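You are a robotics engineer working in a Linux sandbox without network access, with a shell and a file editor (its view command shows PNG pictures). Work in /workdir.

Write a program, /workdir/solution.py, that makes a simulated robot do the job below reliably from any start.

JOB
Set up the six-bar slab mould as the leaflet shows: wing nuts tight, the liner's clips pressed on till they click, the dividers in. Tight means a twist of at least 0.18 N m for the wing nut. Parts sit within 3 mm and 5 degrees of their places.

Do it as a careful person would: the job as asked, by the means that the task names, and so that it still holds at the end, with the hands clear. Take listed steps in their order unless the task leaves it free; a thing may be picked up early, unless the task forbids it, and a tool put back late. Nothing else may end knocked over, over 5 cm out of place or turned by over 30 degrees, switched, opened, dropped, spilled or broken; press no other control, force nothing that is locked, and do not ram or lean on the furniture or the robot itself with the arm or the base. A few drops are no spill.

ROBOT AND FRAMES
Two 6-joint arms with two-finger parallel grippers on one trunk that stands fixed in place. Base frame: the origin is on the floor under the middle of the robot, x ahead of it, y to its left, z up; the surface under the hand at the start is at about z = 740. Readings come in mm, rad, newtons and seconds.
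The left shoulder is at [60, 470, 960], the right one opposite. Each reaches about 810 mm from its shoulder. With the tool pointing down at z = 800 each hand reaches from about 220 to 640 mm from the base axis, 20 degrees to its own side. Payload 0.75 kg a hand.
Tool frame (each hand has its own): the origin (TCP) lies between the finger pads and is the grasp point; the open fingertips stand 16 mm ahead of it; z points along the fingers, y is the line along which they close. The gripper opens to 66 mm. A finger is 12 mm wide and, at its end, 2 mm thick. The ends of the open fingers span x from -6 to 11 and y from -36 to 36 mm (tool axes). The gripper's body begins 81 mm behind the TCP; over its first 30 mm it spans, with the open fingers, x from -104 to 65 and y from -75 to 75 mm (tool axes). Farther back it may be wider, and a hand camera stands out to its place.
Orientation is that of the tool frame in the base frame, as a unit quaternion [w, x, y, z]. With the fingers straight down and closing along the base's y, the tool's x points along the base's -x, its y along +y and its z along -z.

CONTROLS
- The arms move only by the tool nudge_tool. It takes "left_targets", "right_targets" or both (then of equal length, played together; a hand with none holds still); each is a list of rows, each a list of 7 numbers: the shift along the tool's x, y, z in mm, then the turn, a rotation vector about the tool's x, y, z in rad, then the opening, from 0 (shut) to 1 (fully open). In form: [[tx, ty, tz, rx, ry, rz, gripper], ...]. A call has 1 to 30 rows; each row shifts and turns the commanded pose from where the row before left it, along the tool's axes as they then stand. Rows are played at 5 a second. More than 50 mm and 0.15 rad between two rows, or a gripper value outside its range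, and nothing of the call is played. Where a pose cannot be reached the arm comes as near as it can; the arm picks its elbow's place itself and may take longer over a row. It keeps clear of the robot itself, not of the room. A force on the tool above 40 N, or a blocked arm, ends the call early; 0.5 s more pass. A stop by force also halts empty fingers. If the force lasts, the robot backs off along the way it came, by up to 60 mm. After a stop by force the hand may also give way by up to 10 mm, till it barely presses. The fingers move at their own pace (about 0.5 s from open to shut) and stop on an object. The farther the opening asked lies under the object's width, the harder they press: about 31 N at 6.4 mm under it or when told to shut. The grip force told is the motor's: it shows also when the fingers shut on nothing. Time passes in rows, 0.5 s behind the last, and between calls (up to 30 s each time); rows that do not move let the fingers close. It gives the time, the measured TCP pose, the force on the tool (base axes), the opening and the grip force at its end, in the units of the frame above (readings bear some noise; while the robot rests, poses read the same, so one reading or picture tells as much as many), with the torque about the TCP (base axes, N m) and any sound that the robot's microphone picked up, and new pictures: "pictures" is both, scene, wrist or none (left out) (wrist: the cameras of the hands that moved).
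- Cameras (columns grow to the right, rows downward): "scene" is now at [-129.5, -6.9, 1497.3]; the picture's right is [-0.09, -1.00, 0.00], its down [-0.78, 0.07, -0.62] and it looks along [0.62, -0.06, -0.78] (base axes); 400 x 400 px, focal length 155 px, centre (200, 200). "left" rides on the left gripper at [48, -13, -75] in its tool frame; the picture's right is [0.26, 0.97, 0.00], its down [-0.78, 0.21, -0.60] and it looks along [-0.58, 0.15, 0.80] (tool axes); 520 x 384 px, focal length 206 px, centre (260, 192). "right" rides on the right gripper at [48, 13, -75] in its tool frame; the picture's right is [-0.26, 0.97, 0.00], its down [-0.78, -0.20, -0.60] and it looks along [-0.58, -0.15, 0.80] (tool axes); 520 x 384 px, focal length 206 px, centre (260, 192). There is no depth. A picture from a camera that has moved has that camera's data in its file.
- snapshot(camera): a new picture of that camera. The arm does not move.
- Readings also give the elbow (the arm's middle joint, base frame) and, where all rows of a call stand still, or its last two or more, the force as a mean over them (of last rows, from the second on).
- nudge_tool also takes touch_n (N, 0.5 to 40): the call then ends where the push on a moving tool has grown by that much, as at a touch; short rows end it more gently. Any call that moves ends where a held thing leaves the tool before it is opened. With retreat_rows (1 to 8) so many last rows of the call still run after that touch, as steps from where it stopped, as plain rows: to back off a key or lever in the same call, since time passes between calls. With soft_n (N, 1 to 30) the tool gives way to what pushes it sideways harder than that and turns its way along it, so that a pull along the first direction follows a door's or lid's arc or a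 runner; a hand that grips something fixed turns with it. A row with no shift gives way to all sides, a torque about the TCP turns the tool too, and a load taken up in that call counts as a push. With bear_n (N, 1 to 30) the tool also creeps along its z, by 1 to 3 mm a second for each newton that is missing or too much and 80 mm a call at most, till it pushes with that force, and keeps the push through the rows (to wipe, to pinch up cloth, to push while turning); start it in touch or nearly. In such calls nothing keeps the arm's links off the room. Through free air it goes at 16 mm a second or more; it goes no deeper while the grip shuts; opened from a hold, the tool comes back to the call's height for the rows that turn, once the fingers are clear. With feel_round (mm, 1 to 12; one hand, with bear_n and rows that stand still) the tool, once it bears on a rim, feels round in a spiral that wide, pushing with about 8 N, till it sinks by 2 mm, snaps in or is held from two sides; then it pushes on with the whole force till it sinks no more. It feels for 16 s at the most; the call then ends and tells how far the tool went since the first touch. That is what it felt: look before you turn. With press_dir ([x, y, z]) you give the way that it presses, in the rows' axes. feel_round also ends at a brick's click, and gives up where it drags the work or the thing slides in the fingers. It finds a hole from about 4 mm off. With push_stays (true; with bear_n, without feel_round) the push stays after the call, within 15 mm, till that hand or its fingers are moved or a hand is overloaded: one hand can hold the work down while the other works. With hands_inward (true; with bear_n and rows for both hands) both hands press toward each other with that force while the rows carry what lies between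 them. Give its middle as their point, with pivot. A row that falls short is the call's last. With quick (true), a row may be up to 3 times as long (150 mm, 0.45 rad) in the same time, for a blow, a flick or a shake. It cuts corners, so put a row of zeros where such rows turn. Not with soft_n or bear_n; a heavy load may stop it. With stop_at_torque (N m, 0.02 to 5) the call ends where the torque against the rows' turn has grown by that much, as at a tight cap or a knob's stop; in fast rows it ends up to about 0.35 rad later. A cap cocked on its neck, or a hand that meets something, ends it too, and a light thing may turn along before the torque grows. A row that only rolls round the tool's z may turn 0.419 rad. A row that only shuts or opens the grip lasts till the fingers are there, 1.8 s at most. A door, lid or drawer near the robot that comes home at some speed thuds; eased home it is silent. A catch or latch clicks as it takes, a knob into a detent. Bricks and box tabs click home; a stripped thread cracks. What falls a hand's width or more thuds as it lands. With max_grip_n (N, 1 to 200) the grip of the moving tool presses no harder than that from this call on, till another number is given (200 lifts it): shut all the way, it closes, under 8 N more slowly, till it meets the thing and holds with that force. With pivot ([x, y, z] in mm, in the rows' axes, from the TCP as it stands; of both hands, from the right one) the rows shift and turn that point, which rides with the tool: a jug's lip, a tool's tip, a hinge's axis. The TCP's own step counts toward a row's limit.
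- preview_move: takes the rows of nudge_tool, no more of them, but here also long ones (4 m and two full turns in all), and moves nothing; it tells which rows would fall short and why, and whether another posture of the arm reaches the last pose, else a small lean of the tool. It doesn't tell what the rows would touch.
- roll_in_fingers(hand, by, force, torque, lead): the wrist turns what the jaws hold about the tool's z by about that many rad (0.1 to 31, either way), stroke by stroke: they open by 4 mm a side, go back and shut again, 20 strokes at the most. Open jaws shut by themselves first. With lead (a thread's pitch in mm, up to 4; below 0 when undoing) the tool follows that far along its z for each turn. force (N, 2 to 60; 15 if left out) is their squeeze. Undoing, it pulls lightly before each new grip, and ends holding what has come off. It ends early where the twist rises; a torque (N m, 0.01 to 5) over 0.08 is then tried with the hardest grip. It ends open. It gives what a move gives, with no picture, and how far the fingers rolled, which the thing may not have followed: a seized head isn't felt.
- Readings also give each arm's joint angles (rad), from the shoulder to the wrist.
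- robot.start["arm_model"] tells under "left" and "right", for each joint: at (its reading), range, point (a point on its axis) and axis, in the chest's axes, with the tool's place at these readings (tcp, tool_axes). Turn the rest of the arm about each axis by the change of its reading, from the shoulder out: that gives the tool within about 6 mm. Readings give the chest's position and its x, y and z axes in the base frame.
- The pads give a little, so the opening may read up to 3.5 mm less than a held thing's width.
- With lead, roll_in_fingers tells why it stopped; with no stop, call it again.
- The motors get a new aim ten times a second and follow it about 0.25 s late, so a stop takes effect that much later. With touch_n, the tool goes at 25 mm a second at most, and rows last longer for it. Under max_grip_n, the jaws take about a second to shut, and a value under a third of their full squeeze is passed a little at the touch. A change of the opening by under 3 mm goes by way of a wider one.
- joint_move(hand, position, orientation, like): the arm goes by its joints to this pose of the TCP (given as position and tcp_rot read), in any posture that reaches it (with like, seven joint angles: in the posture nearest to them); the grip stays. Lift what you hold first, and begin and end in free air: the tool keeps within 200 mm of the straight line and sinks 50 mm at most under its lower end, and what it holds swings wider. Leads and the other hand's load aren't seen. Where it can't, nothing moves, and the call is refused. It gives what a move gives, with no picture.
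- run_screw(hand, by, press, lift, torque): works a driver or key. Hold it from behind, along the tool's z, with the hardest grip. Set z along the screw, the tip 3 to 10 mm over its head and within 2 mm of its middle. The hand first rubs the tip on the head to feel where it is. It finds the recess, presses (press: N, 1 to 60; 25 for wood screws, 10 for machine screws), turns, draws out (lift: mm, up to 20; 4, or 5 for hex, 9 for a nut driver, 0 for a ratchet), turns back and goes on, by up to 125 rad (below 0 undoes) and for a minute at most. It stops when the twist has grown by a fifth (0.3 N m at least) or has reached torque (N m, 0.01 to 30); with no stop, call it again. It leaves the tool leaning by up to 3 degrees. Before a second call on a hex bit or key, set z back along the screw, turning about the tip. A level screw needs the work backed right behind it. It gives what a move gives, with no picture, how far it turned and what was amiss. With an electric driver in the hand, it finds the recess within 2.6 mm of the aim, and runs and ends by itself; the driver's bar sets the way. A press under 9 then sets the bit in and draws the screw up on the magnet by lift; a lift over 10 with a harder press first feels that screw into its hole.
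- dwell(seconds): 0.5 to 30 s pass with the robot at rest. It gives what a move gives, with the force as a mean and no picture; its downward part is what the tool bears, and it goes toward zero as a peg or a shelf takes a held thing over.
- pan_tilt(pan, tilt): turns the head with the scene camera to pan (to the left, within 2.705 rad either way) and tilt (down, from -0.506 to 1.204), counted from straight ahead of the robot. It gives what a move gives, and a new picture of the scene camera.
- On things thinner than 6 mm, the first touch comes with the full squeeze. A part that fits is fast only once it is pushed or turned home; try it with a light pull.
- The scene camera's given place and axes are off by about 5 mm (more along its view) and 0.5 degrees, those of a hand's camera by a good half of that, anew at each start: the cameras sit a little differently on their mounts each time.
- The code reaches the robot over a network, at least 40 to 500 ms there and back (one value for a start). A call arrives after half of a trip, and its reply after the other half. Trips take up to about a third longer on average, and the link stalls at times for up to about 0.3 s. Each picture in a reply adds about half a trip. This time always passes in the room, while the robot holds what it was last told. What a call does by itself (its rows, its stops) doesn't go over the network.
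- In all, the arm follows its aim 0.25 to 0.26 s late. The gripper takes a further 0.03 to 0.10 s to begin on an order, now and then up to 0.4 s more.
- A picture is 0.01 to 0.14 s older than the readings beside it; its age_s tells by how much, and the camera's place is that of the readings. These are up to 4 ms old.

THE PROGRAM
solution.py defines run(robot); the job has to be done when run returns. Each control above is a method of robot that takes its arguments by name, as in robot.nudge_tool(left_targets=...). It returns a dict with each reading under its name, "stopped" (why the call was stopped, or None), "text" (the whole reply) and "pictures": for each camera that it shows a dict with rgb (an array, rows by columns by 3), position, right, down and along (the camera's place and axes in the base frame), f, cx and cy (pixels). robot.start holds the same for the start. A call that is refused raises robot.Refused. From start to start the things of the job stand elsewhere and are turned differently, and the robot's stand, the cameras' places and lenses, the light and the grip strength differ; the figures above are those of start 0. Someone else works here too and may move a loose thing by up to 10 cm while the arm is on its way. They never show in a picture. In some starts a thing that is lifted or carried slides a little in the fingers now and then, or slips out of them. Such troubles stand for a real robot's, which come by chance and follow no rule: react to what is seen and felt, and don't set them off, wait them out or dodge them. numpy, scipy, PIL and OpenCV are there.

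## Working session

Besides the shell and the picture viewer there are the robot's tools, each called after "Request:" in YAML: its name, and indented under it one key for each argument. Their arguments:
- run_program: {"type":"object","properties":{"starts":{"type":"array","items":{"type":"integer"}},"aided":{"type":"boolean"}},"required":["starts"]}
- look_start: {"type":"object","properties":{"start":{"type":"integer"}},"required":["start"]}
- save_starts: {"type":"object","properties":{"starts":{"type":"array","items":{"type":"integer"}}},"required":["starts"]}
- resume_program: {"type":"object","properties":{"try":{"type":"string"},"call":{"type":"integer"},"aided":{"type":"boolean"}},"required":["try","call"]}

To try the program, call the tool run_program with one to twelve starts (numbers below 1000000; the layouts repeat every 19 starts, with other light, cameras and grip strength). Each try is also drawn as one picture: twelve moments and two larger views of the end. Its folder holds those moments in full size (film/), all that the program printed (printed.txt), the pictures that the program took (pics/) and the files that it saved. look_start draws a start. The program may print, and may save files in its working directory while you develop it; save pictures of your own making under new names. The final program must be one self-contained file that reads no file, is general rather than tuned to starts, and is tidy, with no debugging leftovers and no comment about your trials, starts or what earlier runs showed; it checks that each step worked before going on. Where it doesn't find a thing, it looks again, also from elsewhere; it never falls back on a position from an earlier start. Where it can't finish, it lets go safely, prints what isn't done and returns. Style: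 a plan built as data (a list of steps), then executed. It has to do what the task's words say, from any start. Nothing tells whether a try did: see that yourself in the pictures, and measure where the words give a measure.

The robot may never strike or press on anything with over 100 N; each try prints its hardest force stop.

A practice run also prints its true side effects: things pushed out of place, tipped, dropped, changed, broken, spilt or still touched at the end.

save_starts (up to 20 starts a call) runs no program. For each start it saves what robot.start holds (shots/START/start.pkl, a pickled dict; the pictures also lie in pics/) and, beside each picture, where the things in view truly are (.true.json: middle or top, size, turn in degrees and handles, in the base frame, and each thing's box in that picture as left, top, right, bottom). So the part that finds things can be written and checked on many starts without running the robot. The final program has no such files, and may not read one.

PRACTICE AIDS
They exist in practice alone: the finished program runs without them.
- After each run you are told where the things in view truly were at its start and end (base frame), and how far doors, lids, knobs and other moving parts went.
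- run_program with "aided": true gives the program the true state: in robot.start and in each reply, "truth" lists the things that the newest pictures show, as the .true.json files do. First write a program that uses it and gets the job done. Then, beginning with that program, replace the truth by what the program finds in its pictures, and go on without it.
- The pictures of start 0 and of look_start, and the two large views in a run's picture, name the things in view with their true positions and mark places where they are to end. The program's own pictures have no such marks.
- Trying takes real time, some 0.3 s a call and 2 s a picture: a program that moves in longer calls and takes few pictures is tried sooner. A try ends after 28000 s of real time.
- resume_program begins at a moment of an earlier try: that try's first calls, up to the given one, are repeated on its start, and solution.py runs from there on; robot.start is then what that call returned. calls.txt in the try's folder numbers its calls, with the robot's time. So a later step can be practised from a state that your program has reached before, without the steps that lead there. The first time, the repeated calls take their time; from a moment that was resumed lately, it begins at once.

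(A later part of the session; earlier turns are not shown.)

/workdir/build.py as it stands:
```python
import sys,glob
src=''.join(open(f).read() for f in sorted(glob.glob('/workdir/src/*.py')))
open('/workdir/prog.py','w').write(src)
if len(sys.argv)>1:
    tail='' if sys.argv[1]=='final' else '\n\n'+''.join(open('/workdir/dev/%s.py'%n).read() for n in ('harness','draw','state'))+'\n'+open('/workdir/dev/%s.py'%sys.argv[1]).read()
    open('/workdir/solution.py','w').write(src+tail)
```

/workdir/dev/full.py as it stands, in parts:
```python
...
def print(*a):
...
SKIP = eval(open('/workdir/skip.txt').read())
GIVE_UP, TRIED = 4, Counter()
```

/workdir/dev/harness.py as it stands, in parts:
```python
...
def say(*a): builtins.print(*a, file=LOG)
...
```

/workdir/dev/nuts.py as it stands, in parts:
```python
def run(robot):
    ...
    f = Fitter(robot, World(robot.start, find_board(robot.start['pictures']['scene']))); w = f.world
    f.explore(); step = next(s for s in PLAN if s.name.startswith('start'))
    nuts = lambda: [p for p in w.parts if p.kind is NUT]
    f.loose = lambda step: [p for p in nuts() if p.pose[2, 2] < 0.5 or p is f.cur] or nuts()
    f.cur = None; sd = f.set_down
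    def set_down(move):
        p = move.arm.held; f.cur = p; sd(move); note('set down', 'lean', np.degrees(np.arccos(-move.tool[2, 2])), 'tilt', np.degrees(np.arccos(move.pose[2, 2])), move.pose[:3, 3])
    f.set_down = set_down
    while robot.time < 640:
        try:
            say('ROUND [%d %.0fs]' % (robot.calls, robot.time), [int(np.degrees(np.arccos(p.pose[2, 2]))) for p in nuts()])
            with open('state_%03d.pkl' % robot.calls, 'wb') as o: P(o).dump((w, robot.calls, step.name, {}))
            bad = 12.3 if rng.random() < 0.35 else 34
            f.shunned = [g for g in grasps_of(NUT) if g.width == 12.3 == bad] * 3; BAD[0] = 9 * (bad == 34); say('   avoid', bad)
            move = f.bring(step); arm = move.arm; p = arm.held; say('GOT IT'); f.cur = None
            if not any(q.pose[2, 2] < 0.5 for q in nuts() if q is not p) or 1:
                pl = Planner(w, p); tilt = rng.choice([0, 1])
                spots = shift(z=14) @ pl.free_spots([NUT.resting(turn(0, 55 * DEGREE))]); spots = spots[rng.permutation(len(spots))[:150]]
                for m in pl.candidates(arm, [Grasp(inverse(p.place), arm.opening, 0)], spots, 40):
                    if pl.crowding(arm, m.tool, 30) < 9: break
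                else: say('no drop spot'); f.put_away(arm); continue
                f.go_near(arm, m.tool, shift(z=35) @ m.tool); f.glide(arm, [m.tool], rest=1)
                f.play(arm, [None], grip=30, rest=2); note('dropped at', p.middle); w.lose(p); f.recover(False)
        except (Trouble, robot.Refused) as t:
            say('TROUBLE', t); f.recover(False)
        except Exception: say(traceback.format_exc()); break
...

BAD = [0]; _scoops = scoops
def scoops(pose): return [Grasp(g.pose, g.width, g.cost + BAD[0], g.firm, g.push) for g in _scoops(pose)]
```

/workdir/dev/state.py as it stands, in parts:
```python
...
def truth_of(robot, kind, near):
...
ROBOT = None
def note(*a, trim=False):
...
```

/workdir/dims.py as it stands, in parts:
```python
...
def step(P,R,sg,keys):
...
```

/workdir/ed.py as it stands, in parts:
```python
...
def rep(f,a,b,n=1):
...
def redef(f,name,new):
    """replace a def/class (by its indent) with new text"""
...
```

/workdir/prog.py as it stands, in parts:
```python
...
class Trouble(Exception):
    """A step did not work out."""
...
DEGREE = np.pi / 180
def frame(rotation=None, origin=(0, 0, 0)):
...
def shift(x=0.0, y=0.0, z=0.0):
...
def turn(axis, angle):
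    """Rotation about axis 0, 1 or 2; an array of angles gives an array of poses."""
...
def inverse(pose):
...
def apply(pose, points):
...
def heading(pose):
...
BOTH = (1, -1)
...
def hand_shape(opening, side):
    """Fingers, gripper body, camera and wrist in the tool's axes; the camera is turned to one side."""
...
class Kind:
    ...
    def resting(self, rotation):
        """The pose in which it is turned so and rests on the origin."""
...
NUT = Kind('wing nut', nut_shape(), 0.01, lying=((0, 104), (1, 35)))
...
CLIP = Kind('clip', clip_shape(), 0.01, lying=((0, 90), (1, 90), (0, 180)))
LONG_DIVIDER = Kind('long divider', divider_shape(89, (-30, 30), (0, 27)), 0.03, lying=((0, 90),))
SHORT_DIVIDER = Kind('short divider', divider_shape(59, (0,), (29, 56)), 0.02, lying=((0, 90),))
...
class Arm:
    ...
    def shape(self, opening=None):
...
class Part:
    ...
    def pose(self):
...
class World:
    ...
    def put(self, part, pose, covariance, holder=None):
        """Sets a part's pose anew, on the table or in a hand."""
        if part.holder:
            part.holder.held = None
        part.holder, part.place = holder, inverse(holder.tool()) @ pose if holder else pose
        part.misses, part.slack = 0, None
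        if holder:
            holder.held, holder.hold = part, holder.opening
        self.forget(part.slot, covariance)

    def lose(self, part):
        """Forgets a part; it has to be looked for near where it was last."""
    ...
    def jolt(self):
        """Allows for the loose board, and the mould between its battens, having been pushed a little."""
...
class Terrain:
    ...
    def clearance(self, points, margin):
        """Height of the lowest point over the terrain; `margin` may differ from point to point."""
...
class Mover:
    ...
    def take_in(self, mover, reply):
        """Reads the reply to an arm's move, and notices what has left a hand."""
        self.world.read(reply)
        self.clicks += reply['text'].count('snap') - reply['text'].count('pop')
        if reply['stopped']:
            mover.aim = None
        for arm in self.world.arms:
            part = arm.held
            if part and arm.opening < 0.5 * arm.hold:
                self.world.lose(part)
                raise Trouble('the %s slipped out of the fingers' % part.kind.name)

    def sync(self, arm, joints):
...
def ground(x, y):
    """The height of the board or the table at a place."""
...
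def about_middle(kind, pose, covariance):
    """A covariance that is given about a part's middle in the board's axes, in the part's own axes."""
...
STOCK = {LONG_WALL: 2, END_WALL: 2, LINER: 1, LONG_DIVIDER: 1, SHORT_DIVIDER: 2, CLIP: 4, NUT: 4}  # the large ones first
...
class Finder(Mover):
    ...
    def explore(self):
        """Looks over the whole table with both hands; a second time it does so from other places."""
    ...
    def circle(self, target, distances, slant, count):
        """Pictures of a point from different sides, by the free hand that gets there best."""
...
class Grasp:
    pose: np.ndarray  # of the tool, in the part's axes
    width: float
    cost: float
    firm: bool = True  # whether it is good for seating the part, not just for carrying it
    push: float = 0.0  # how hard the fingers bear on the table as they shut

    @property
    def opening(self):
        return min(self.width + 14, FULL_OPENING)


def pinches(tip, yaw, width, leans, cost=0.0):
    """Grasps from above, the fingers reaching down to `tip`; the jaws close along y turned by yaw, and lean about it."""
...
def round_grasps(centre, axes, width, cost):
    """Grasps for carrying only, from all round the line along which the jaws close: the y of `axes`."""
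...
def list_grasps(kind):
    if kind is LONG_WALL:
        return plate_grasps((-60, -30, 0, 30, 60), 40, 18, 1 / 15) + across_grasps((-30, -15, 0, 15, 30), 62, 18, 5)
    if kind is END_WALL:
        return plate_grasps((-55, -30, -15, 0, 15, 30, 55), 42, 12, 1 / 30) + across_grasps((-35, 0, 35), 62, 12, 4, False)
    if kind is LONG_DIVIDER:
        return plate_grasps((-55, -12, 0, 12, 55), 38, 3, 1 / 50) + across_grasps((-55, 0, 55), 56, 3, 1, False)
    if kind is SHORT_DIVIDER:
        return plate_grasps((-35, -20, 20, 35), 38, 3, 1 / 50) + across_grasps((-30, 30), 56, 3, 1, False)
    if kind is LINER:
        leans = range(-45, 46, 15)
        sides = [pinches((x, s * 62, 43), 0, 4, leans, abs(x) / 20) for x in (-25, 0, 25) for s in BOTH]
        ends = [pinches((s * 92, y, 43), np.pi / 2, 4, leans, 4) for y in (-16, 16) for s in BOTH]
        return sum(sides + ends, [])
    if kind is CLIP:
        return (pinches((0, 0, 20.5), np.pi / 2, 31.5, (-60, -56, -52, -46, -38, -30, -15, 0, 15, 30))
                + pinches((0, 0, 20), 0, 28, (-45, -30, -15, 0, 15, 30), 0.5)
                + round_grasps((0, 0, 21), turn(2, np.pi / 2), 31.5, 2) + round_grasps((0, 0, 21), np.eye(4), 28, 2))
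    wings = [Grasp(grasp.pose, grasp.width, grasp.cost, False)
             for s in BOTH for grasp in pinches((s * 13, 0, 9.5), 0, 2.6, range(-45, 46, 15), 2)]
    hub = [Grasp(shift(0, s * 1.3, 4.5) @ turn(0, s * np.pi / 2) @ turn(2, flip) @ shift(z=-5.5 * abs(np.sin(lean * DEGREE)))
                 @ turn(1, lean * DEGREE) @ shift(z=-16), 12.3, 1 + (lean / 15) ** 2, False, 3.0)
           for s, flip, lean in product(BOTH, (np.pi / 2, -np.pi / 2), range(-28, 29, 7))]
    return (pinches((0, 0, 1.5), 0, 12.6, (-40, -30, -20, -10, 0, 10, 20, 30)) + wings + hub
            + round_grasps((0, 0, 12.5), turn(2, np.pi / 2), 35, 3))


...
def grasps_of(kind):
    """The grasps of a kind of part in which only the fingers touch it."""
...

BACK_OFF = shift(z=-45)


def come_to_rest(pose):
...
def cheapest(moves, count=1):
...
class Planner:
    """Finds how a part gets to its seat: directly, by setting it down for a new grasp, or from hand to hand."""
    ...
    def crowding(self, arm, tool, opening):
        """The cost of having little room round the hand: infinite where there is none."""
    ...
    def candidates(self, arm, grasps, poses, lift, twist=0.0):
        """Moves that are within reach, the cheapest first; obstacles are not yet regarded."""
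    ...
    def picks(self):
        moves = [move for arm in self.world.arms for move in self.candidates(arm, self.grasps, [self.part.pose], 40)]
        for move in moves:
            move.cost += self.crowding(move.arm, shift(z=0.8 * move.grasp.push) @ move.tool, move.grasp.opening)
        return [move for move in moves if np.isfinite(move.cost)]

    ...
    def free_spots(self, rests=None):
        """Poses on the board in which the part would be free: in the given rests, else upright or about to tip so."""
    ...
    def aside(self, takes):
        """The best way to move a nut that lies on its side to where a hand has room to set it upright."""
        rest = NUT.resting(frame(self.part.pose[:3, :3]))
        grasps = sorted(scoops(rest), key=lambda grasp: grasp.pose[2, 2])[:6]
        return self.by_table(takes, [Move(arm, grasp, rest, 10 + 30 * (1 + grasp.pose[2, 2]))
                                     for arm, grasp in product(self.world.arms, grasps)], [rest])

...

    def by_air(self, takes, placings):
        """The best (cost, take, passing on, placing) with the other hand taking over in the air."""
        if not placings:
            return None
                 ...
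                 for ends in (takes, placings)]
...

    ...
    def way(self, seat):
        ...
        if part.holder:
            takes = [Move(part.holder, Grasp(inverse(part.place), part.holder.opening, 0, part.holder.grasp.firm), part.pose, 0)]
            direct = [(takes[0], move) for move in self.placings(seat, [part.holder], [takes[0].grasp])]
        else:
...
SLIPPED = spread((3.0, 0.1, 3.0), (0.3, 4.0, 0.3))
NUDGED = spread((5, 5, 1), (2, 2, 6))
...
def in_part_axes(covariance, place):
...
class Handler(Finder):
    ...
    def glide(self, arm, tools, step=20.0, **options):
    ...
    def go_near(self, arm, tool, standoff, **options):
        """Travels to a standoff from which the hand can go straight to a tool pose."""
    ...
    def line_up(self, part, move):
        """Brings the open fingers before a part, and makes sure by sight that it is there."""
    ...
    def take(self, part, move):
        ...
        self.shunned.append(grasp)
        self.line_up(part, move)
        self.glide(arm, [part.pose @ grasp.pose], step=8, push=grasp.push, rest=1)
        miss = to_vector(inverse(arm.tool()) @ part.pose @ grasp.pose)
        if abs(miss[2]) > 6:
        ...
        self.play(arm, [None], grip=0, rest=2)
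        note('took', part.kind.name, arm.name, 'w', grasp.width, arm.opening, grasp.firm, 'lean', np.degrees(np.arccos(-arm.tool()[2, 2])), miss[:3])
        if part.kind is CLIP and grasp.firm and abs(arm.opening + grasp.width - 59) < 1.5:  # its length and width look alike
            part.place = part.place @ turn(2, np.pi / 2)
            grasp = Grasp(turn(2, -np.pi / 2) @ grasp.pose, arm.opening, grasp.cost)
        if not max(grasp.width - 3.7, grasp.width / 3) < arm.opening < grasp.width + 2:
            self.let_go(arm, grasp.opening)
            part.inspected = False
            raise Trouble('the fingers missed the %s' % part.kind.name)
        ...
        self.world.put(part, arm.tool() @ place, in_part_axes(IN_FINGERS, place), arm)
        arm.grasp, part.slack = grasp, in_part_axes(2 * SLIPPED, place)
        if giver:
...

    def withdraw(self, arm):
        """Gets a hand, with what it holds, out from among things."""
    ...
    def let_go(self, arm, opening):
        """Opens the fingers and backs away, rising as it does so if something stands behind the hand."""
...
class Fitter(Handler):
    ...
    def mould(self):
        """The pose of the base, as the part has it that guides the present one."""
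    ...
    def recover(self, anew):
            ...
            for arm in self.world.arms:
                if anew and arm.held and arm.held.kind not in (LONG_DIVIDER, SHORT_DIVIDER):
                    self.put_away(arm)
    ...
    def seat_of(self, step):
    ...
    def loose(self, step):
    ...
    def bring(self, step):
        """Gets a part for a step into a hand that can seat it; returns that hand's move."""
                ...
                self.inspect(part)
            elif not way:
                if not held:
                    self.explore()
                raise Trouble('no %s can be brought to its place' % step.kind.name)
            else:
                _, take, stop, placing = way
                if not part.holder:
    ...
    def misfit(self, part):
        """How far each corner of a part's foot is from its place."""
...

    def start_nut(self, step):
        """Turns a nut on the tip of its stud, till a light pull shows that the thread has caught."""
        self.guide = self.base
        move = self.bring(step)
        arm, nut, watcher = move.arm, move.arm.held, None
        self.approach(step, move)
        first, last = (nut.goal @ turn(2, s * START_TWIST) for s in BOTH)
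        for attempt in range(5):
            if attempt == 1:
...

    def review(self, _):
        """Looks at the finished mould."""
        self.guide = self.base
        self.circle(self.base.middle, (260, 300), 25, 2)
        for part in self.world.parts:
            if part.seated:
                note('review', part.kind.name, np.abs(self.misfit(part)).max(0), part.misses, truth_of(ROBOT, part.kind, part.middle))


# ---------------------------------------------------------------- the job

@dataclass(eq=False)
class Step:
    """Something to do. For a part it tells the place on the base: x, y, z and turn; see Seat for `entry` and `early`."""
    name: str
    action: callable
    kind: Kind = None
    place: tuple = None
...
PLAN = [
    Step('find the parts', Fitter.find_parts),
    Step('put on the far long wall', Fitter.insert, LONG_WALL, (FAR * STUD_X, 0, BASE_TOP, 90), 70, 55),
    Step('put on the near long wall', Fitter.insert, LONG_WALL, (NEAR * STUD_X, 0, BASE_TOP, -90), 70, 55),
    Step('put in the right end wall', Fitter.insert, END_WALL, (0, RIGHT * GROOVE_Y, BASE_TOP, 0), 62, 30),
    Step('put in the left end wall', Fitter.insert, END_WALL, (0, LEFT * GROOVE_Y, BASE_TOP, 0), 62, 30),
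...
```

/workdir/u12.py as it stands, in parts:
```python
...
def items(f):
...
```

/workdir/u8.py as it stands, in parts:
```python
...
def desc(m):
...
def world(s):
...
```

View /workdir/v/m.png

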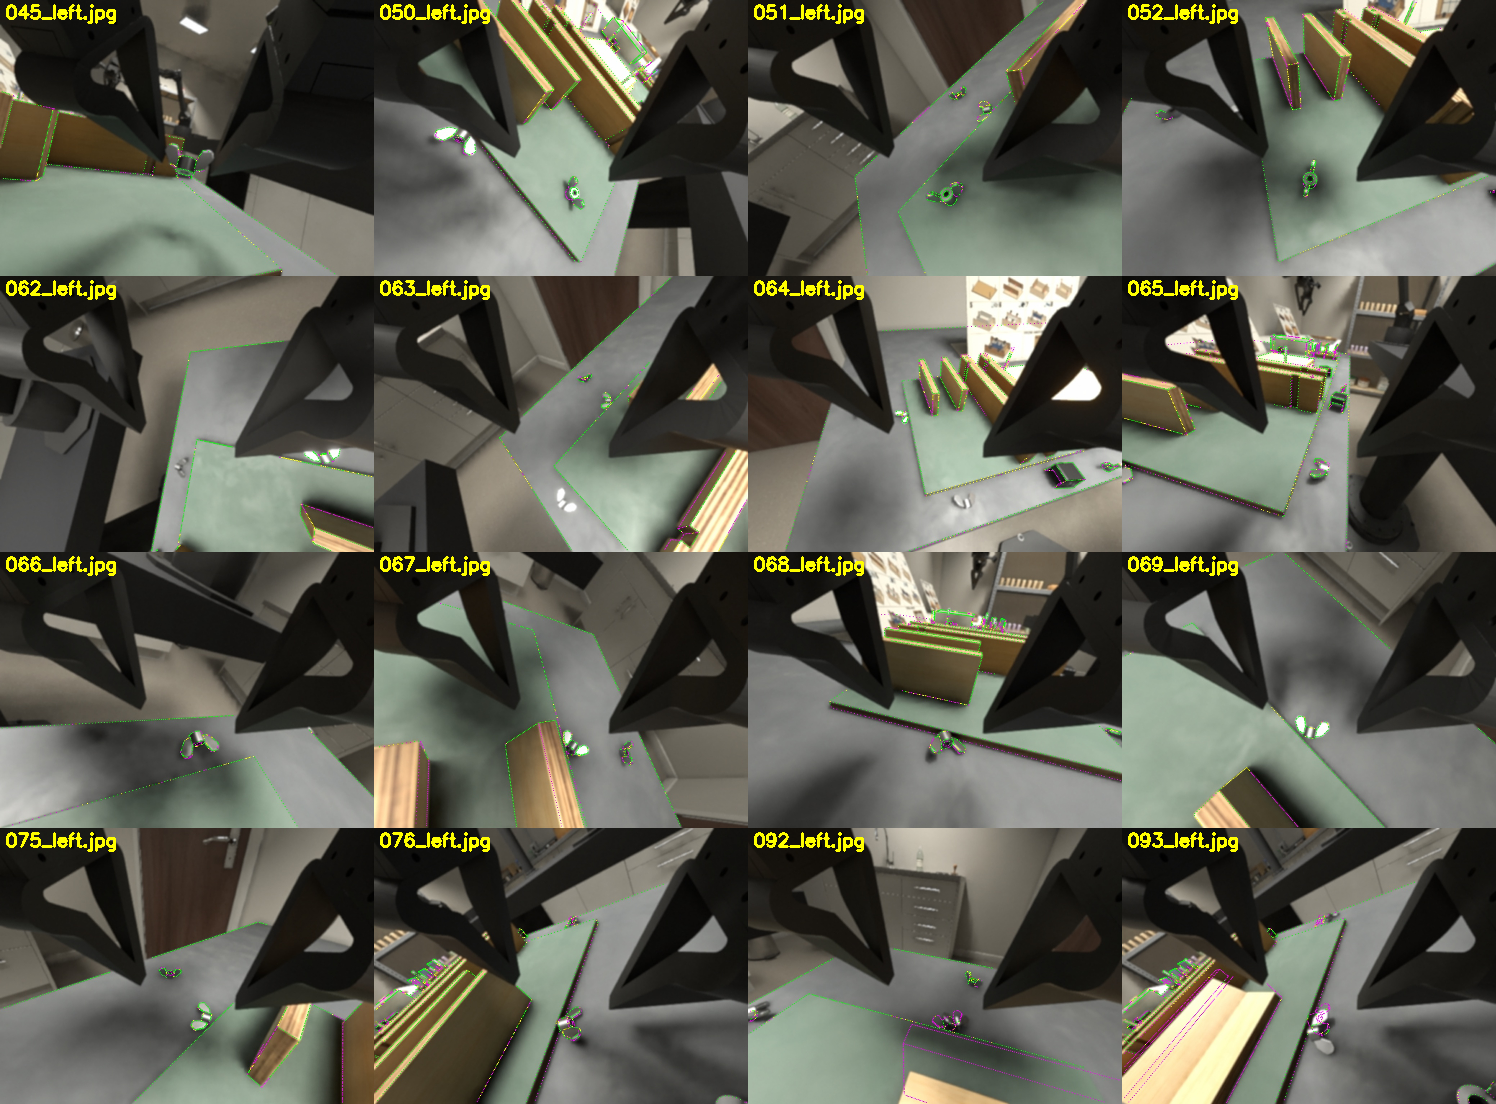

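```bash
cd /workdir; cat > e2.py <<'EOF'
from ed import *
rep('h_', """    hub = [Grasp(shift(0, s * 1.3, 4.5) @ turn(0, s * np.pi / 2) @ turn(2, flip) @ shift(z=-5.5 * abs(np.sin(lean * DEGREE)))
                 @ turn(1, lean * DEGREE) @ shift(z=-16), 12.3, 1 + (lean / 15) ** 2, False, 3.0)
           for s, flip, lean in product(BOTH, (np.pi / 2, -np.pi / 2), range(-28, 29, 7))]
    return (pinches((0, 0, 1.5), 0, 12.6, (-40, -30, -20, -10, 0, 10, 20, 30)) + wings + hub
""", """    return (pinches((0, 0, 1.5), 0, 12.6, (-40, -30, -20, -10, 0, 10, 20, 30)) + wings
""")
rep('h_', "shift(z=0.8 * move.grasp.push) @ move.tool", "move.tool")
rep('h_', """    push: float = 0.0  # how hard the fingers bear on the table as they shut
""", """    push: float = 0.0  # how hard the fingers bear on the table as they shut
    other: 'Grasp' = None  # what it has become if the fingers stop at that other width
""")
redef('h_', 'scoops', '''
def scoops(pose):
    """Grasps from wing tip to wing tip of a nut that lies on its side, with the fingers' lower corners on the table.
    Where one wing is lower than the other, the finger may pass over it and pinch the raised one."""
    (x, y, _), rolled = apply(pose, (0, 0, 12.5)), pose[2, 0]
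    tilt = np.clip(rolled / 3, -0.06, 0.06)
    corner = inverse(pose) @ shift(x, y, ground(x, y) + 0.5 + 24 * abs(tilt)) @ turn(2, heading(pose)) @ turn(1, -tilt)
    grasps = []
    for s, size in product(BOTH, range(0, 56, 4)):
        for lean, edge in ((size, 5), (-size, -6)):
            tool = (corner @ turn(2, s * np.pi / 2) @ shift(x=-edge * np.exp(-size / 13))
                    @ turn(1, np.pi + lean * DEGREE) @ shift(x=edge, z=-16))
            grasps.append(Grasp(tool, 34, 1 + (size / 40) ** 2 + ROLLED[0] * (size * rolled / 5) ** 2, False, 4.0,
                                Grasp(shift(x=11.9 * np.sign(rolled)) @ tool, 12, 0, False)))
    return grasps
ROLLED = [1]
''')
rep('h_', """        return (pinches((0, 0, 20.5), np.pi / 2, 31.5, (-60, -56, -52, -46, -38, -30, -15, 0, 15, 30))
                + pinches((0, 0, 20), 0, 28, (-45, -30, -15, 0, 15, 30), 0.5)
                + round_grasps((0, 0, 21), turn(2, np.pi / 2), 31.5, 2) + round_grasps((0, 0, 21), np.eye(4), 28, 2))
""", """        grasps = (pinches((0, 0, 20.5), np.pi / 2, 31.5, (-60, -56, -52, -46, -38, -30, -15, 0, 15, 30))
                  + pinches((0, 0, 20), 0, 28, (-45, -30, -15, 0, 15, 30), 0.5))
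        for grasp in grasps:  # its length and its width look alike
            grasp.other = Grasp(turn(2, np.pi / 2) @ grasp.pose, 59.5 - grasp.width, 0)
        return grasps + round_grasps((0, 0, 21), turn(2, np.pi / 2), 31.5, 2) + round_grasps((0, 0, 21), np.eye(4), 28, 2)
""")
rep('i_', """        if part.kind is CLIP and grasp.firm and abs(arm.opening + grasp.width - 59) < 1.5:  # its length and width look alike
            part.place = part.place @ turn(2, np.pi / 2)
            grasp = Grasp(turn(2, -np.pi / 2) @ grasp.pose, arm.opening, grasp.cost)
        if not max(grasp.width - 3.7, grasp.width / 3) < arm.opening < grasp.width + 2:
            self.let_go(arm, grasp.opening)
""", """        grasp = min(filter(None, (grasp, grasp.other)), key=lambda grasp: abs(grasp.width - 0.9 - arm.opening))
        if not max(grasp.width - 3.7, grasp.width / 3) < arm.opening < grasp.width + 2:
            self.let_go(arm, move.grasp.opening)
""")
rep('h_', '''        rest = NUT.resting(frame(self.part.pose[:3, :3]))
        grasps = sorted''', '''        rest = NUT.resting(turn(0, np.copysign(118, self.part.pose[2, 1]) * DEGREE))
        grasps = sorted''')
rep('h_', '''    def by_air(self, takes, placings):''', '''    def shove(self):
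        """The best stroke (arm, tool poses, shift of the part) of shut fingers that gives the part more room."""
        points, middle, strokes = apply(self.part.pose, self.part.kind.shape.points), self.part.middle, []
        floor, ways = points[:, 2].min(), turn(2, np.arange(0, 360, 30) * DEGREE)
        foot = np.c_[points[:, :2], np.full(len(points), floor + 2.5)]
        around = foot[:, None, None] + ways[:, :3, 0] * np.array([10, 20, 35])[:, None, None]
        pokes = [grasp for yaw in (0, np.pi / 2) for grasp in pinches((0, 0, 0), yaw, 0, range(-45, 46, 15))]
        for way in ways:
            push = SHOVE * way[:3, 0]
            room = np.mean(self.terrain.clearance((around + push)[..., None, :], 0) > 0)
            start = np.r_[middle[:2], floor] - (((middle - points) @ way[:3, 0]).max() + 7) * way[:3, 0]
            step_up = max(-self.terrain.clearance(start[None], 2) - 10, 0)
            if step_up < 11 and self.terrain.clearance(foot + push, 0) > 0 and (middle + push)[0] > min(middle[0], -120):
                stops = [frame(way[:3, :3], start + offset) for offset in ((step_up + 3.5) * Z, 0.4 * push + 1.5 * Z, 1.3 * push + 1.5 * Z)]
                for move in cheapest([move for arm in self.world.arms for move in self.candidates(arm, pokes, stops[:1], 40)], 20):
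                    tools = [stop @ move.grasp.pose for stop in stops]
                    cost = move.cost + self.crowding(move.arm, tools[0], 0) + self.crowding(move.arm, shift(z=2) @ tools[-1], 0)
                    strokes += [(cost / 50 - room + 0.1 * way[0, 0] * (middle[0] > 100), move.arm, tools, push)] if cost < 99 else []
        return min(strokes, key=lambda stroke: stroke[0])[1:] if strokes else None

    def by_air(self, takes, placings):''')
rep('h_', "BACK_OFF = shift(z=-45)\n", "BACK_OFF = shift(z=-45)\nSHOVE = 30.0\n")
rep('i_', '''    def withdraw(self, arm):''', '''    def shove(self, part):
        """Pushes a part that cannot be grasped to where there is more room; tells whether it could."""
        stroke = Planner(self.world, part).shove()
        if stroke:
            arm, tools, push = stroke
            note('shove', part.kind.name, part.middle, push)
            self.go_near(arm, tools[0], shift(z=30) @ tools[0], grip=0, look=True)
            self.glide(arm, tools + [frame(None, 35 * Z - 0.2 * push) @ tools[-1]], step=6)
            self.world.put(part, frame(None, push) @ part.pose, about_middle(part.kind, part.pose, NUDGED))
            self.world.jolt()
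            part.inspected = False
        return bool(stroke)

    def withdraw(self, arm):''')
rep('i_', """            elif not way:
                if not held:
                    self.explore()
""", """            elif not way:
                if part and not held and self.shove(part):
                    continue
                if not held:
                    self.explore()
""")
rep('dev/nuts.py', """            bad = 12.3 if rng.random() < 0.35 else 34
            f.shunned = [g for g in grasps_of(NUT) if g.width == 12.3 == bad] * 3; BAD[0] = 9 * (bad == 34); say('   avoid', bad)
""", """            ROLLED[0] = rng.choice([0, 1]); say('   rolled', ROLLED[0]); f.shunned = [g for g in grasps_of(NUT) if g.width == 35] * 3
""")
rep('dev/nuts.py', """
BAD = [0]; _scoops = scoops
def scoops(pose): return [Grasp(g.pose, g.width, g.cost + BAD[0], g.firm, g.push) for g in _scoops(pose)]
""", "")
rep('dev/nuts.py', "spots = shift(z=14) @ pl.free_spots([NUT.resting(turn(0, 55 * DEGREE))]);", "spots = shift(z=3) @ pl.free_spots([NUT.resting(turn(0, 52 * DEGREE))]); spots = spots[spots[:, 0, 3] > -115];")
rep('dev/nuts.py', "robot.time < 640", "robot.time < 560")
rep('i_', "note('took', part.kind.name, arm.name,", "note('took', part.kind.name, np.degrees([np.arccos(part.pose[2, 2]), np.arcsin(part.pose[2, 0])]).round(), arm.name,")
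EOF
python3 e2.py; python3 build.py nuts; export OMP_NUM_THREADS=1; cat > u16.py <<'EOF'
from dv import *
from u8 import desc,world
for s in (18,10,9):
    w,f=world(s); st=next(x for x in PLAN if x.name.startswith('start'))
    for p in w.parts:
        if p.kind is NUT and p.pose[2,2]<.5:
            pl=Planner(w,p); t=time.time(); way=pl.way(f.seat_of(st)); print(s,p.middle.round(),'roll',np.degrees(np.arcsin(p.pose[2,0])).round(),way and (round(way[0],1),desc(way[1]),way[2] and desc(way[2]),way[2] and np.degrees(np.arccos(way[2].pose[2,2])).round()),time.time()-t)
            if way:
                T=way[1].tool; pts=apply(T,hand_shape(48,1).points); print('   lowest',[pts[(i*8):(i*8+8)][:,2].min().round(1) for i in (0,3)],apply(inverse(T),apply(p.pose,[(17.5,0,12.5),(-17.5,0,12.5)])).round(1).tolist())
            t=time.time(); r=pl.shove(); print('   shove',r and ([apply(T,(0,0,16)).round().tolist() for T in r[1]],r[2].round(),np.degrees(np.arccos(-r[1][0][2,2])).round()),time.time()-t)
EOF
python3 u16.py
```

```text
   odd wing nut 90 92.0
   odd wing nut 90 90.0
18 [ 16. 439.  -3.] roll -16.0 None 1.0887060165405273
   shove ([[16.0, 421.0, 3.0], [16.0, 433.0, -8.0], [16.0, 460.0, -8.0]], array([ 0., 30.,  0.]), np.float64(0.0)) 0.18497276306152344
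18 [ 84. 443.  -3.] roll -16.0 (np.float64(8.0), 'l w34 x+0 ln24 az-73 cam+0.4 c3.2 e0', 'l w34 x+0 ln52 az44 cam-0.8 c0.0 e0', np.float64(14.0)) 0.9715721607208252
   lowest [np.float64(-9.0), np.float64(-6.0)] [[-5.3, 16.8, 14.8], [-2.3, -17.4, 8.0]]
   shove ([[84.0, 426.0, 3.0], [84.0, 438.0, -7.0], [84.0, 465.0, -7.0]], array([ 0., 30.,  0.]), np.float64(0.0)) 0.20125222206115723
   odd wing nut 90 90.0
10 [-104.  450.   -2.] roll 17.0 (np.float64(7.3), 'l w34 x-1 ln3 az-176 cam-0.0 c1.0 e0', 'l w34 x-1 ln64 az-104 cam-0.9 c0.0 e0', np.float64(26.0)) 0.7801468372344971
   lowest [np.float64(-6.0), np.float64(-9.0)] [[12.0, 17.4, 6.5], [12.0, -16.7, 14.5]]
   shove ([[-95.0, 434.0, 3.0], [-101.0, 445.0, -7.0], [-114.0, 468.0, -7.0]], array([-15.,  26.,   0.]), np.float64(0.0)) 0.12413644790649414
   odd liner clip 21 16.0
   odd wing nut 118 118.0
9 [-171.  313.   -3.] roll -2.0 (np.float64(96.2), 'l w35 x+0 ln2 az113 cam+0.0 c5.5 e0', 'l w35 x+0 ln1 az59 cam+0.0 c0.0 e0', np.float64(118.0)) 0.7108409404754639
   lowest [np.float64(-6.0), np.float64(-7.7)] [[0.0, -17.5, 13.5], [0.0, 17.5, 13.5]]
   shove None 0.002411365509033203
```

```bash
cd /workdir; cat > e2.py <<'EOF'
from ed import *
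rep('h_', "shift(x=-edge * np.exp(-size / 13))", "shift(x=edge * np.exp(-size / 13))")
rep('h_', "> min(middle[0], -120):", "> min(middle[0] - 1, -120):")
EOF
python3 e2.py; python3 build.py nuts; export OMP_NUM_THREADS=1; python3 u16.py | grep -v shove
```

```text
   odd wing nut 90 92.0
   odd wing nut 90 90.0
18 [ 16. 439.  -3.] roll -16.0 None 0.6056356430053711
18 [ 84. 443.  -3.] roll -16.0 (np.float64(8.0), 'l w34 x+0 ln24 az-73 cam+0.4 c3.2 e0', 'l w34 x+0 ln52 az44 cam-0.8 c0.0 e0', np.float64(14.0)) 0.8943908214569092
   lowest [np.float64(-9.0), np.float64(-6.0)] [[-3.9, 16.8, 15.5], [-0.9, -17.4, 8.6]]
   odd wing nut 90 90.0
10 [-104.  450.   -2.] roll 17.0 (np.float64(7.5), 'l w34 x-1 ln20 az-95 cam+0.3 c2.6 e0', 'l w34 x-1 ln56 az-105 cam-0.8 c0.0 e0', np.float64(14.0)) 0.7349352836608887
   lowest [np.float64(-6.0), np.float64(-9.0)] [[-0.7, 17.4, 7.4], [-3.5, -16.7, 15.0]]
   odd liner clip 21 16.0
   odd wing nut 118 118.0
9 [-171.  313.   -3.] roll -2.0 (np.float64(96.2), 'l w35 x+0 ln2 az113 cam+0.0 c5.5 e0', 'l w35 x+0 ln1 az59 cam+0.0 c0.0 e0', np.float64(118.0)) 0.8075745105743408
   lowest [np.float64(-6.0), np.float64(-7.7)] [[0.0, -17.5, 13.5], [0.0, 17.5, 13.5]]
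```

Request:
run_program:
  starts: [18,10]
  aided: true

```text
start 18: the program ran to its end; ended at 745 s after 185 calls; force stops 0; side effects: none; picture: runs/040_start18/film.png
truly, at the start (base frame, mm): long wall middle [482.0, 215.0, 780.0], turned 0.0 degrees; end wall middle [552.0, 330.0, 780.0], turned 0.0 degrees; long wall middle [482.0, 270.0, 780.0], turned 0.0 degrees; end wall middle [552.0, 390.0, 780.0], turned 0.0 degrees; small liner middle [590.0, -320.0, 780.0], turned 178.0 degrees; long divider middle [447.0, -280.0, 780.0], turned -90.0 degrees; short divider middle [402.0, -280.0, 780.0], turned -90.0 degrees; short divider middle [357.0, -280.0, 780.0], turned -90.0 degrees; wing nut middle [499.0, 459.0, 746.0], turned -150.0 degrees; wing nut middle [296.0, 124.0, 749.0], turned -108.0 degrees; wing nut middle [530.0, 548.0, 749.0], turned 137.0 degrees; liner clip middle [358.0, 45.0, 763.0], turned -55.0 degrees; liner clip middle [303.0, 223.0, 754.0], turned -101.0 degrees; liner clip middle [571.0, -154.0, 763.0], turned -88.0 degrees; liner clip middle [601.0, -201.0, 763.0], turned 84.0 degrees; mould base middle [522.0, 20.0, 791.0], turned -90.0 degrees
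truly, at the end (base frame, mm): long wall middle [482.0, 215.0, 780.0], turned 0.0 degrees; end wall middle [552.0, 330.0, 780.0], turned 0.0 degrees; long wall middle [482.0, 270.0, 780.0], turned 0.0 degrees; end wall middle [552.0, 390.0, 780.0], turned 0.0 degrees; small liner middle [590.0, -320.0, 780.0], turned 178.0 degrees; long divider middle [447.0, -280.0, 780.0], turned -90.0 degrees; short divider middle [402.0, -280.0, 780.0], turned -90.0 degrees; short divider middle [357.0, -280.0, 780.0], turned -90.0 degrees; wing nut middle [383.0, 160.0, 758.0], turned 90.0 degrees; wing nut middle [356.0, 156.0, 769.0], turned -146.0 degrees; wing nut middle [355.0, 158.0, 758.0], turned -179.0 degrees; wing nut middle [360.0, 151.0, 778.0], turned -121.0 degrees; liner clip middle [358.0, 45.0, 763.0], turned -55.0 degrees; liner clip middle [303.0, 223.0, 754.0], turned -101.0 degrees; liner clip middle [571.0, -154.0, 763.0], turned -88.0 degrees; liner clip middle [601.0, -201.0, 763.0], turned 84.0 degrees

start 10: the program ran to its end; ended at 580 s after 186 calls; force stops 0; side effects: none; picture: runs/040_start10/film.png
truly, at the start (base frame, mm): long wall middle [532.0, 215.0, 780.0], turned 0.0 degrees; end wall middle [602.0, 330.0, 780.0], turned 0.0 degrees; long wall middle [532.0, 270.0, 780.0], turned 0.0 degrees; end wall middle [602.0, 390.0, 780.0], turned 0.0 degrees; small liner middle [597.0, -315.0, 780.0], turned -105.0 degrees; long divider middle [497.0, -280.0, 780.0], turned -90.0 degrees; short divider middle [452.0, -280.0, 780.0], turned -90.0 degrees; short divider middle [407.0, -280.0, 780.0], turned -90.0 degrees; wing nut middle [479.0, 403.0, 758.0], turned 84.0 degrees; wing nut middle [639.0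, 486.0, 749.0], turned -70.0 degrees; wing nut middle [428.0, 469.0, 746.0], turned -176.0 degrees; liner clip middle [399.0, -83.0, 763.0], turned -38.0 degrees; liner clip middle [356.0, -147.0, 754.0], turned -96.0 degrees; liner clip middle [415.0, -163.0, 763.0], turned 92.0 degrees; liner clip middle [355.0, -284.0, 754.0], turned 107.0 degrees; slab mould board middle [532.0, 20.0, 755.0], turned -90.0 degrees
truly, at the end (base frame, mm): long wall middle [532.0, 215.0, 780.0], turned 0.0 degrees; end wall middle [602.0, 330.0, 780.0], turned 0.0 degrees; long wall middle [532.0, 270.0, 780.0], turned 0.0 degrees; end wall middle [602.0, 390.0, 780.0], turned 0.0 degrees; small liner middle [597.0, -315.0, 780.0], turned -105.0 degrees; long divider middle [497.0, -280.0, 780.0], turned -90.0 degrees; short divider middle [452.0, -280.0, 780.0], turned -90.0 degrees; short divider middle [407.0, -280.0, 780.0], turned -90.0 degrees; wing nut middle [442.0, 321.0, 755.0], turned 27.0 degrees; wing nut middle [429.0, 349.0, 755.0], turned -156.0 degrees; wing nut middle [432.0, 369.0, 758.0], turned 64.0 degrees; liner clip middle [399.0, -83.0, 763.0], turned -38.0 degrees; liner clip middle [356.0, -147.0, 754.0], turned -96.0 degrees; liner clip middle [415.0, -163.0, 763.0], turned 91.0 degrees; liner clip middle [355.0, -284.0, 754.0], turned 107.0 degrees
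```

```bash
cd /workdir; cat > lg.sh <<'EOF'
for d in runs/$1*; do echo $d; grep -v 'found\|stroke.*False\|wring\|^      play' $d/log.txt | sed 's/np.float64//g; s/array//g; s/\(\.[0-9]\)[0-9]\{5,\}/\1/g' | grep -v "${2:-zzzz}" | cut -c1-${3:-150}; done
EOF
sh lg.sh 040 'jump\|rolled'
```

```text
runs/040_start10
ROUND [24 70s] [1, 4, 3, 90]
  [26 95s] inspect (75.5, ([-104.,  450.,   -2.]), (-177.0), (89.0)) (([-104.,  449.,   -3.]), -176.0, 90)
  [30 104s] took wing nut [89. 14.] left w 34 19.6 False lean 8.3 [ 0.6 -0.7 -1.2]
TROUBLE the fingers missed the wing nut
ROUND [32 108s] [0, 4, 3, 89]
  [34 115s] inspect (80.0, ([-102.,  453.,   -3.]), (178.0), (89.0)) (([-102.,  453.,   -3.]), 179.0, 90)
  [38 124s] took wing nut [90. 16.] left w 34 32.9 False lean 20.8 [ 1.4 -0.1 -0.7]
TROUBLE the wing nut slipped out of the fingers
ROUND [43 141s] [0, 3, 2, 2]
  [45 150s] inspect (91.6, ([-53., 383.,   9.]), (85.0), (1.0)) (([-53., 383.,   9.]), 84.0, 0)
  [49 160s] took wing nut [ 1. -1.] left w 12.6 11.8 True lean 1.0 [-0.7 0.1 -0.4]
GOT IT
no drop spot
  [55 170s] set down lean 0.5 tilt 0.0 [-100. 315. 0.]
ROUND [55 170s] [2, 2, 1]
  [57 177s] inspect (93.7, ([-131.,  381.,    9.]), (61.0), (0.0)) (([-131.,  381.,    9.]), 61.0, 0)
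  [61 186s] took wing nut [2. 2.] left w 12.6 11.8 True lean 2.5 [0.9 0.1 0.5]
GOT IT
no drop spot
  [67 200s] set down lean 0.5 tilt 0.0 [-100. 315. 0.]
ROUND [67 200s] [2, 2]
  [69 205s] inspect (88.3, ([107., 466.,  -0.]), (-70.0), (1.0)) (([107., 466.,   0.]), -70.0, 0)
  [73 217s] took wing nut [0. 0.] left w 12.6 11.8 True lean 10.3 [-0.4 0.7 0.5]
GOT IT
no drop spot
  [79 230s] set down lean 10.4 tilt 0.0 [-128. 105. 0.]
ROUND [79 230s] [1]
  [81 237s] inspect (86.8, ([106., 407.,   9.]), (0.0), (0.0)) (([106., 406.,   9.]), -180.0, 0)
  [85 246s] took wing nut [ 1. -0.] left w 35 33.1 False lean 8.7 [ 0.7 -1.3 -2. ]
TROUBLE the wing nut slipped out of the fingers
   !! 101 nudge_tool heard: thud
ROUND [111 377s] [51, 0, 91]
  [113 403s] inspect (80.9, ([-131.,  364.,    7.]), (137.0), (91.0)) (([-130.,  364.,    6.]), 138.0, 90)
  [117 414s] took wing nut [ 92. -14.] left w 34 33.1 False lean 37.1 [ 1.3 -1.2 -1.1]
  [123 427s] set down lean 54.5 tilt 0.0 [-100. 385. 0.]
  [125 434s] inspect (88.0, ([-101.,  384.,    9.]), (-28.0), (1.0)) (([-101.,  384.,    9.]), -28.0, 0)
  [129 442s] took wing nut [ 0. -0.] left w 12.6 11.8 True lean 0.6 [ 0.3 -0.4 -0.2]
GOT IT
no drop spot
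  [135 454s] set down lean 0.4 tilt 0.0 [-100. 350. 0.]
ROUND [135 454s] [52, 0]
  [138 466s] inspect (90.9, ([-129.,  106.,    8.]), (121.0), (0.0)) (([-129.,  105.,    9.]), -60.0, 0)
  [142 476s] took wing nut [1. 0.] left w 12.6 11.8 True lean 0.7 [-0. 0.1 0.5]
GOT IT
no drop spot
  [148 488s] set down lean 0.5 tilt 0.0 [-100. 350. 0.]
ROUND [148 488s] [51]
  [150 495s] inspect (77.2, ([-93., 296.,  12.]), (-68.0), (54.0)) (([-92., 295.,  13.]), -68.0, 55)
  [154 505s] took wing nut [ 55. -55.] left w 2.6 1.9 False lean 10.3 [ 0.2 0.1 -0. ]
  [160 518s] set down lean 44.6 tilt 0.0 [-128. 350. 0.]
  [162 524s] inspect (77.5, ([-121.,  351.,    6.]), (-135.0), (89.0)) (([-121.,  351.,    6.]), 45.0, 90)
  [166 534s] took wing nut [89. 14.] left w 34 33.0 False lean 7.8 [ 1.4 -0.7 -1.4]
  [172 550s] set down lean 57.1 tilt 26.0 [-127. 386.7 2.8]
  [174 556s] inspect (85.2, ([-127.,  385.,    9.]), (-30.0), (0.0)) (([-127.,  385.,    9.]), 150.0, 0)
  [178 565s] took wing nut [0. 0.] left w 12.6 11.8 True lean 0.2 [ 1.2 -0.1 -0.8]
GOT IT
no drop spot
  [184 577s] set down lean 0.9 tilt 0.0 [-100. 315. 0.]
runs/040_start18
ROUND [24 78s] [1, 91, 91, 1]
  [26 115s] inspect (67.3, ([ 84., 443.,  -3.]), (-172.0), (91.0)) (([ 84., 442.,  -3.]), -172.0, 90)
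  [30 126s] took wing nut [ 91. -15.] left w 34 33.2 False lean 19.6 [ 0.8 -2. -0.3]
  [36 142s] set down lean 56.9 tilt 14.0 [-127.1 315.5 1.5]
  [38 150s] inspect (87.5, ([-128.,  316.,    9.]), (-55.0), (1.0)) (([-128.,  315.,    9.]), -55.0, 0)
  [42 162s] took wing nut [ 2. -2.] left w 12.6 12.0 True lean 1.9 [-0.7 0.2 1.8]
GOT IT
no drop spot
  [48 176s] set down lean 0.6 tilt 0.0 [-128. 140. 0.]
ROUND [48 176s] [1, 89, 1]
  [50 183s] inspect (65.1, ([ 16., 439.,  -2.]), (-150.0), (87.0)) (([ 17., 439.,  -3.]), -150.0, 90)
  [50 183s] shove wing nut [ 16.3 439.1 -2.4] [ 0. 30. 0.]
  [54 202s] inspect (35.8, ([ 25., 454.,  -5.]), (54.0), (108.0)) (([ 21., 443.,  -3.]), -149.0, 90)
TROUBLE the wing nut is not where it was
ROUND [60 228s] [0, 0, 91, 2]
  [62 236s] inspect (63.5, ([ 22., 443.,  -2.]), (-149.0), (96.0)) (([ 21., 443.,  -3.]), -149.0, 90)
   !! 66 nudge_tool stopped in row 3 (left hand): the held thing left the tool; the commanded pose is now the measured one
TROUBLE the left arm was stopped: stopped in row 3 (left hand): the held thing left the tool; the commanded pose is now the measured one
ROUND [69 252s] [0, 0, 94, 2]
  [70 254s] not seen wing nut 1
TROUBLE the wing nut is not where it was
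ROUND [73 263s] [0, 0, 2, 97]
  [75 271s] inspect (73.7, ([ 23., 433.,  -1.]), (-103.0), (94.0)) (([ 23., 433.,  -1.]), -104.0, 95)
  [75 271s] shove wing nut [ 23.2 433.3 -1. ] [ 0. 30. 0.]
  [79 287s] inspect (68.3, ([ 16., 458.,  -2.]), (-79.0), (90.0)) (([ 15., 457.,  -3.]), -79.0, 90)
  [83 300s] took wing nut [90. 15.] left w 34 33.4 False lean 19.9 [4.2 0.6 0.4]
  [89 312s] set down lean 57.0 tilt 14.0 [-99.5 385.9 1.5]
  [91 319s] inspect (79.3, ([-99., 385.,   9.]), (143.0), (1.0)) (([-98., 385.,   9.]), -35.0, 0)
  [95 329s] took wing nut [2. 2.] left w 12.6 12.0 True lean 2.5 [ 1. 0.2 -1.8]
GOT IT
no drop spot
  [101 343s] set down lean 1.1 tilt 0.0 [-100. 140. 0.]
ROUND [101 343s] [1, 0, 1]
  [103 352s] inspect (86.1, ([-132.,  140.,    9.]), (60.0), (1.0)) (([-132.,  140.,    9.]), 60.0, 0)
  [105 361s] inspect (76.7, ([-187.,  104.,   -0.]), (73.0), (1.0)) (([-186.,  104.,    0.]), -108.0, 0)
  [109 373s] took wing nut [1. 0.] left w 12.6 12.0 True lean 0.7 [-0.8 -0.4 -0.2]
GOT IT
no drop spot
  [115 386s] set down lean 0.4 tilt 0.0 [-128. 140. 0.]
ROUND [115 386s] [1, 0]
  [119 396s] took wing nut [ 2. -2.] left w 12.6 12.0 True lean 1.5 [-0.1 1.1 -1.3]
GOT IT
no drop spot
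  [125 408s] set down lean 0.5 tilt 0.0 [-128. 140. 0.]
ROUND [125 408s] [0]
  [127 415s] inspect (77.0, ([ 48., 528.,  -0.]), (137.0), (1.0)) (([ 48., 528.,   0.]), 137.0, 0)
  [131 426s] took wing nut [ 2. -1.] left w 12.6 12.0 True lean 2.2 [ 1.3 -1.1 -0.6]
GOT IT
no drop spot
  [137 440s] set down lean 0.9 tilt 0.0 [-128. 140. 0.]
ROUND [137 440s] []
TROUBLE no wing nut can be brought to its place
```

```bash
cd /workdir; cat > e2.py <<'EOF'
from ed import *
rep('h_', "ROLLED[0] * (size", "(size")
rep('h_', "ROLLED = [1]\n", "")
rep('f_', """            if part and arm.opening < 0.5 * arm.hold:
                self.world.lose(part)
                raise Trouble('the %s slipped out of the fingers' % part.kind.name)
""", """            if part and arm.opening < 0.6:
                self.world.lose(part)
                raise Trouble('the %s slipped out of the fingers' % part.kind.name)
            if part and arm.grasp and arm.opening < 0.85 * arm.hold - 2:
                arm.grasp = None
                raise Trouble('the %s turned in the fingers' % part.kind.name)
""")
rep('i_', """                if anew and arm.held and arm.held.kind not in (LONG_DIVIDER, SHORT_DIVIDER):""",
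 """                if arm.held and (not arm.grasp or anew and arm.held.kind not in (LONG_DIVIDER, SHORT_DIVIDER)):""")
rep('h_', "part.holder.opening, 0, part.holder.grasp.firm), part.pose, 0)]", "part.holder.opening, 0, firm), part.pose, 0)]")
rep('h_', """        if part.holder:
            takes = [""", """        if part.holder:
            firm = bool(part.holder.grasp and part.holder.grasp.firm)
            takes = [""")
rep('i_', """        self.line_up(part, move)
        self.glide(arm, [part.pose @ grasp.pose], step=8""", """        self.line_up(part, move)
        part.inspected = bool(giver)
        self.glide(arm, [part.pose @ grasp.pose], step=8""")
rep('i_', """            self.let_go(arm, move.grasp.opening)
            part.inspected = False
""", """            self.let_go(arm, move.grasp.opening)
""")
rep('i_', "arm.grasp, part.slack = grasp, in_part_axes(2 * SLIPPED, place)", "arm.grasp, part.inspected, part.slack = grasp, True, in_part_axes(2 * SLIPPED, place)")
redef('i_', 'review', '''
    def review(self, _):
        """Looks at the finished mould: every part has to show in its place."""
        sightings = {part: part.sightings for part in self.world.parts if part.seated}
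        self.circle(self.base.middle, (230, 280), 25, 3)
        for part, before in sightings.items():
            if part.sightings == before:
                self.circle(part.middle, (140, 180), 35, 3)
            note('review', part.kind.name, part.sightings - before, np.abs(self.misfit(part)).max(0), part.misses, truth_of(ROBOT, part.kind, part.middle))
            if part.sightings == before and part is not self.base:
                self.world.lose(part)
                raise Trouble('the %s does not show in its place' % part.kind.name)
        if self.clicks < STOCK[CLIP]:
            for part in sightings:
                part.seated = part.kind is not CLIP
            raise Trouble('a clip has come off')
''')
rep('i_', """        self.guide = self.base
        move = self.bring(step)
        arm, nut, watcher""", """        self.guide = self.base
        nut = self.on_stud(step)
        if nut:
            return nut
        move = self.bring(step)
        arm, nut, watcher""")
rep('i_', '''    def start_nut(self, step):''', '''    def on_stud(self, step):
        """The nut that sits on the stud of this step already, if one does."""
        for nut in self.loose(step):
            x, y, height = apply(inverse(self.mould()), nut.pose[:3, 3]) - step.place[:3]
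            if not nut.holder and np.hypot(x, y) < 2.5 and height < step.entry + 1 and nut.pose[2, 2] > 0.98:
                nut.goal, nut.seated = shift(*step.place[:3]), True
                return nut
        return None

    def start_nut(self, step):''')
rep('dev/harness.py', "GIVE_UP, TRIED = 4,", "GIVE_UP, TRIED = 5,")
EOF
python3 e2.py; python3 build.py full; python3 -c "import prog"; grep -n "clicks\|clicked" src/*.py | cut -c1-170
```

```text
src/f_moves.py:33:        self.clicks = 0  # how many clips were heard to snap on, and not to pop off again
src/f_moves.py:38:        self.clicks += reply['text'].count('snap') - reply['text'].count('pop')
src/i_skills.py:351:        """Lets a part go in its seat, and presses on it till it is all the way down and, if it is a clip, has clicked."""
src/i_skills.py:359:            if self.clicked() if part.kind is CLIP else proud < 2.2:
src/i_skills.py:369:    def clicked(self):
src/i_skills.py:370:        return self.clicks > sum(part.seated and part.kind is CLIP for part in self.world.parts)
src/i_skills.py:396:        """Presses the held clip down, harder each time, till it clicks."""
src/i_skills.py:399:            if not self.clicked():
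src/i_skills.py:401:                note('press', force, self.misfit(arm.held)[[0, 3]], self.clicked(), np.array(ROBOT.last[arm.name + '_force']), truth_of(ROBOT, CLIP, a
src/i_skills.py:529:        if self.clicks < STOCK[CLIP]:
Traceback (most recent call last):
  File "/workdir/e2.py", line 65, in <module>
    rep('dev/harness.py', "GIVE_UP, TRIED = 4,", "GIVE_UP, TRIED = 5,")
    ~~~^^^^^^^^^^^^^^^^^^^^^^^^^^^^^^^^^^^^^^^^^^^^^^^^^^^^^^^^^^^^^^^^
  File "/workdir/ed.py", line 4, in rep
    s=open(p).read(); assert s.count(a)>=1,('missing',a[:80]); assert n!=1 or s.count(a)==1,('many',a[:80]); open(p,'w').write(s.replace(a,b))
                             ^^^^^^^^^^^^^
AssertionError: ('missing', 'GIVE_UP, TRIED = 4,')
```

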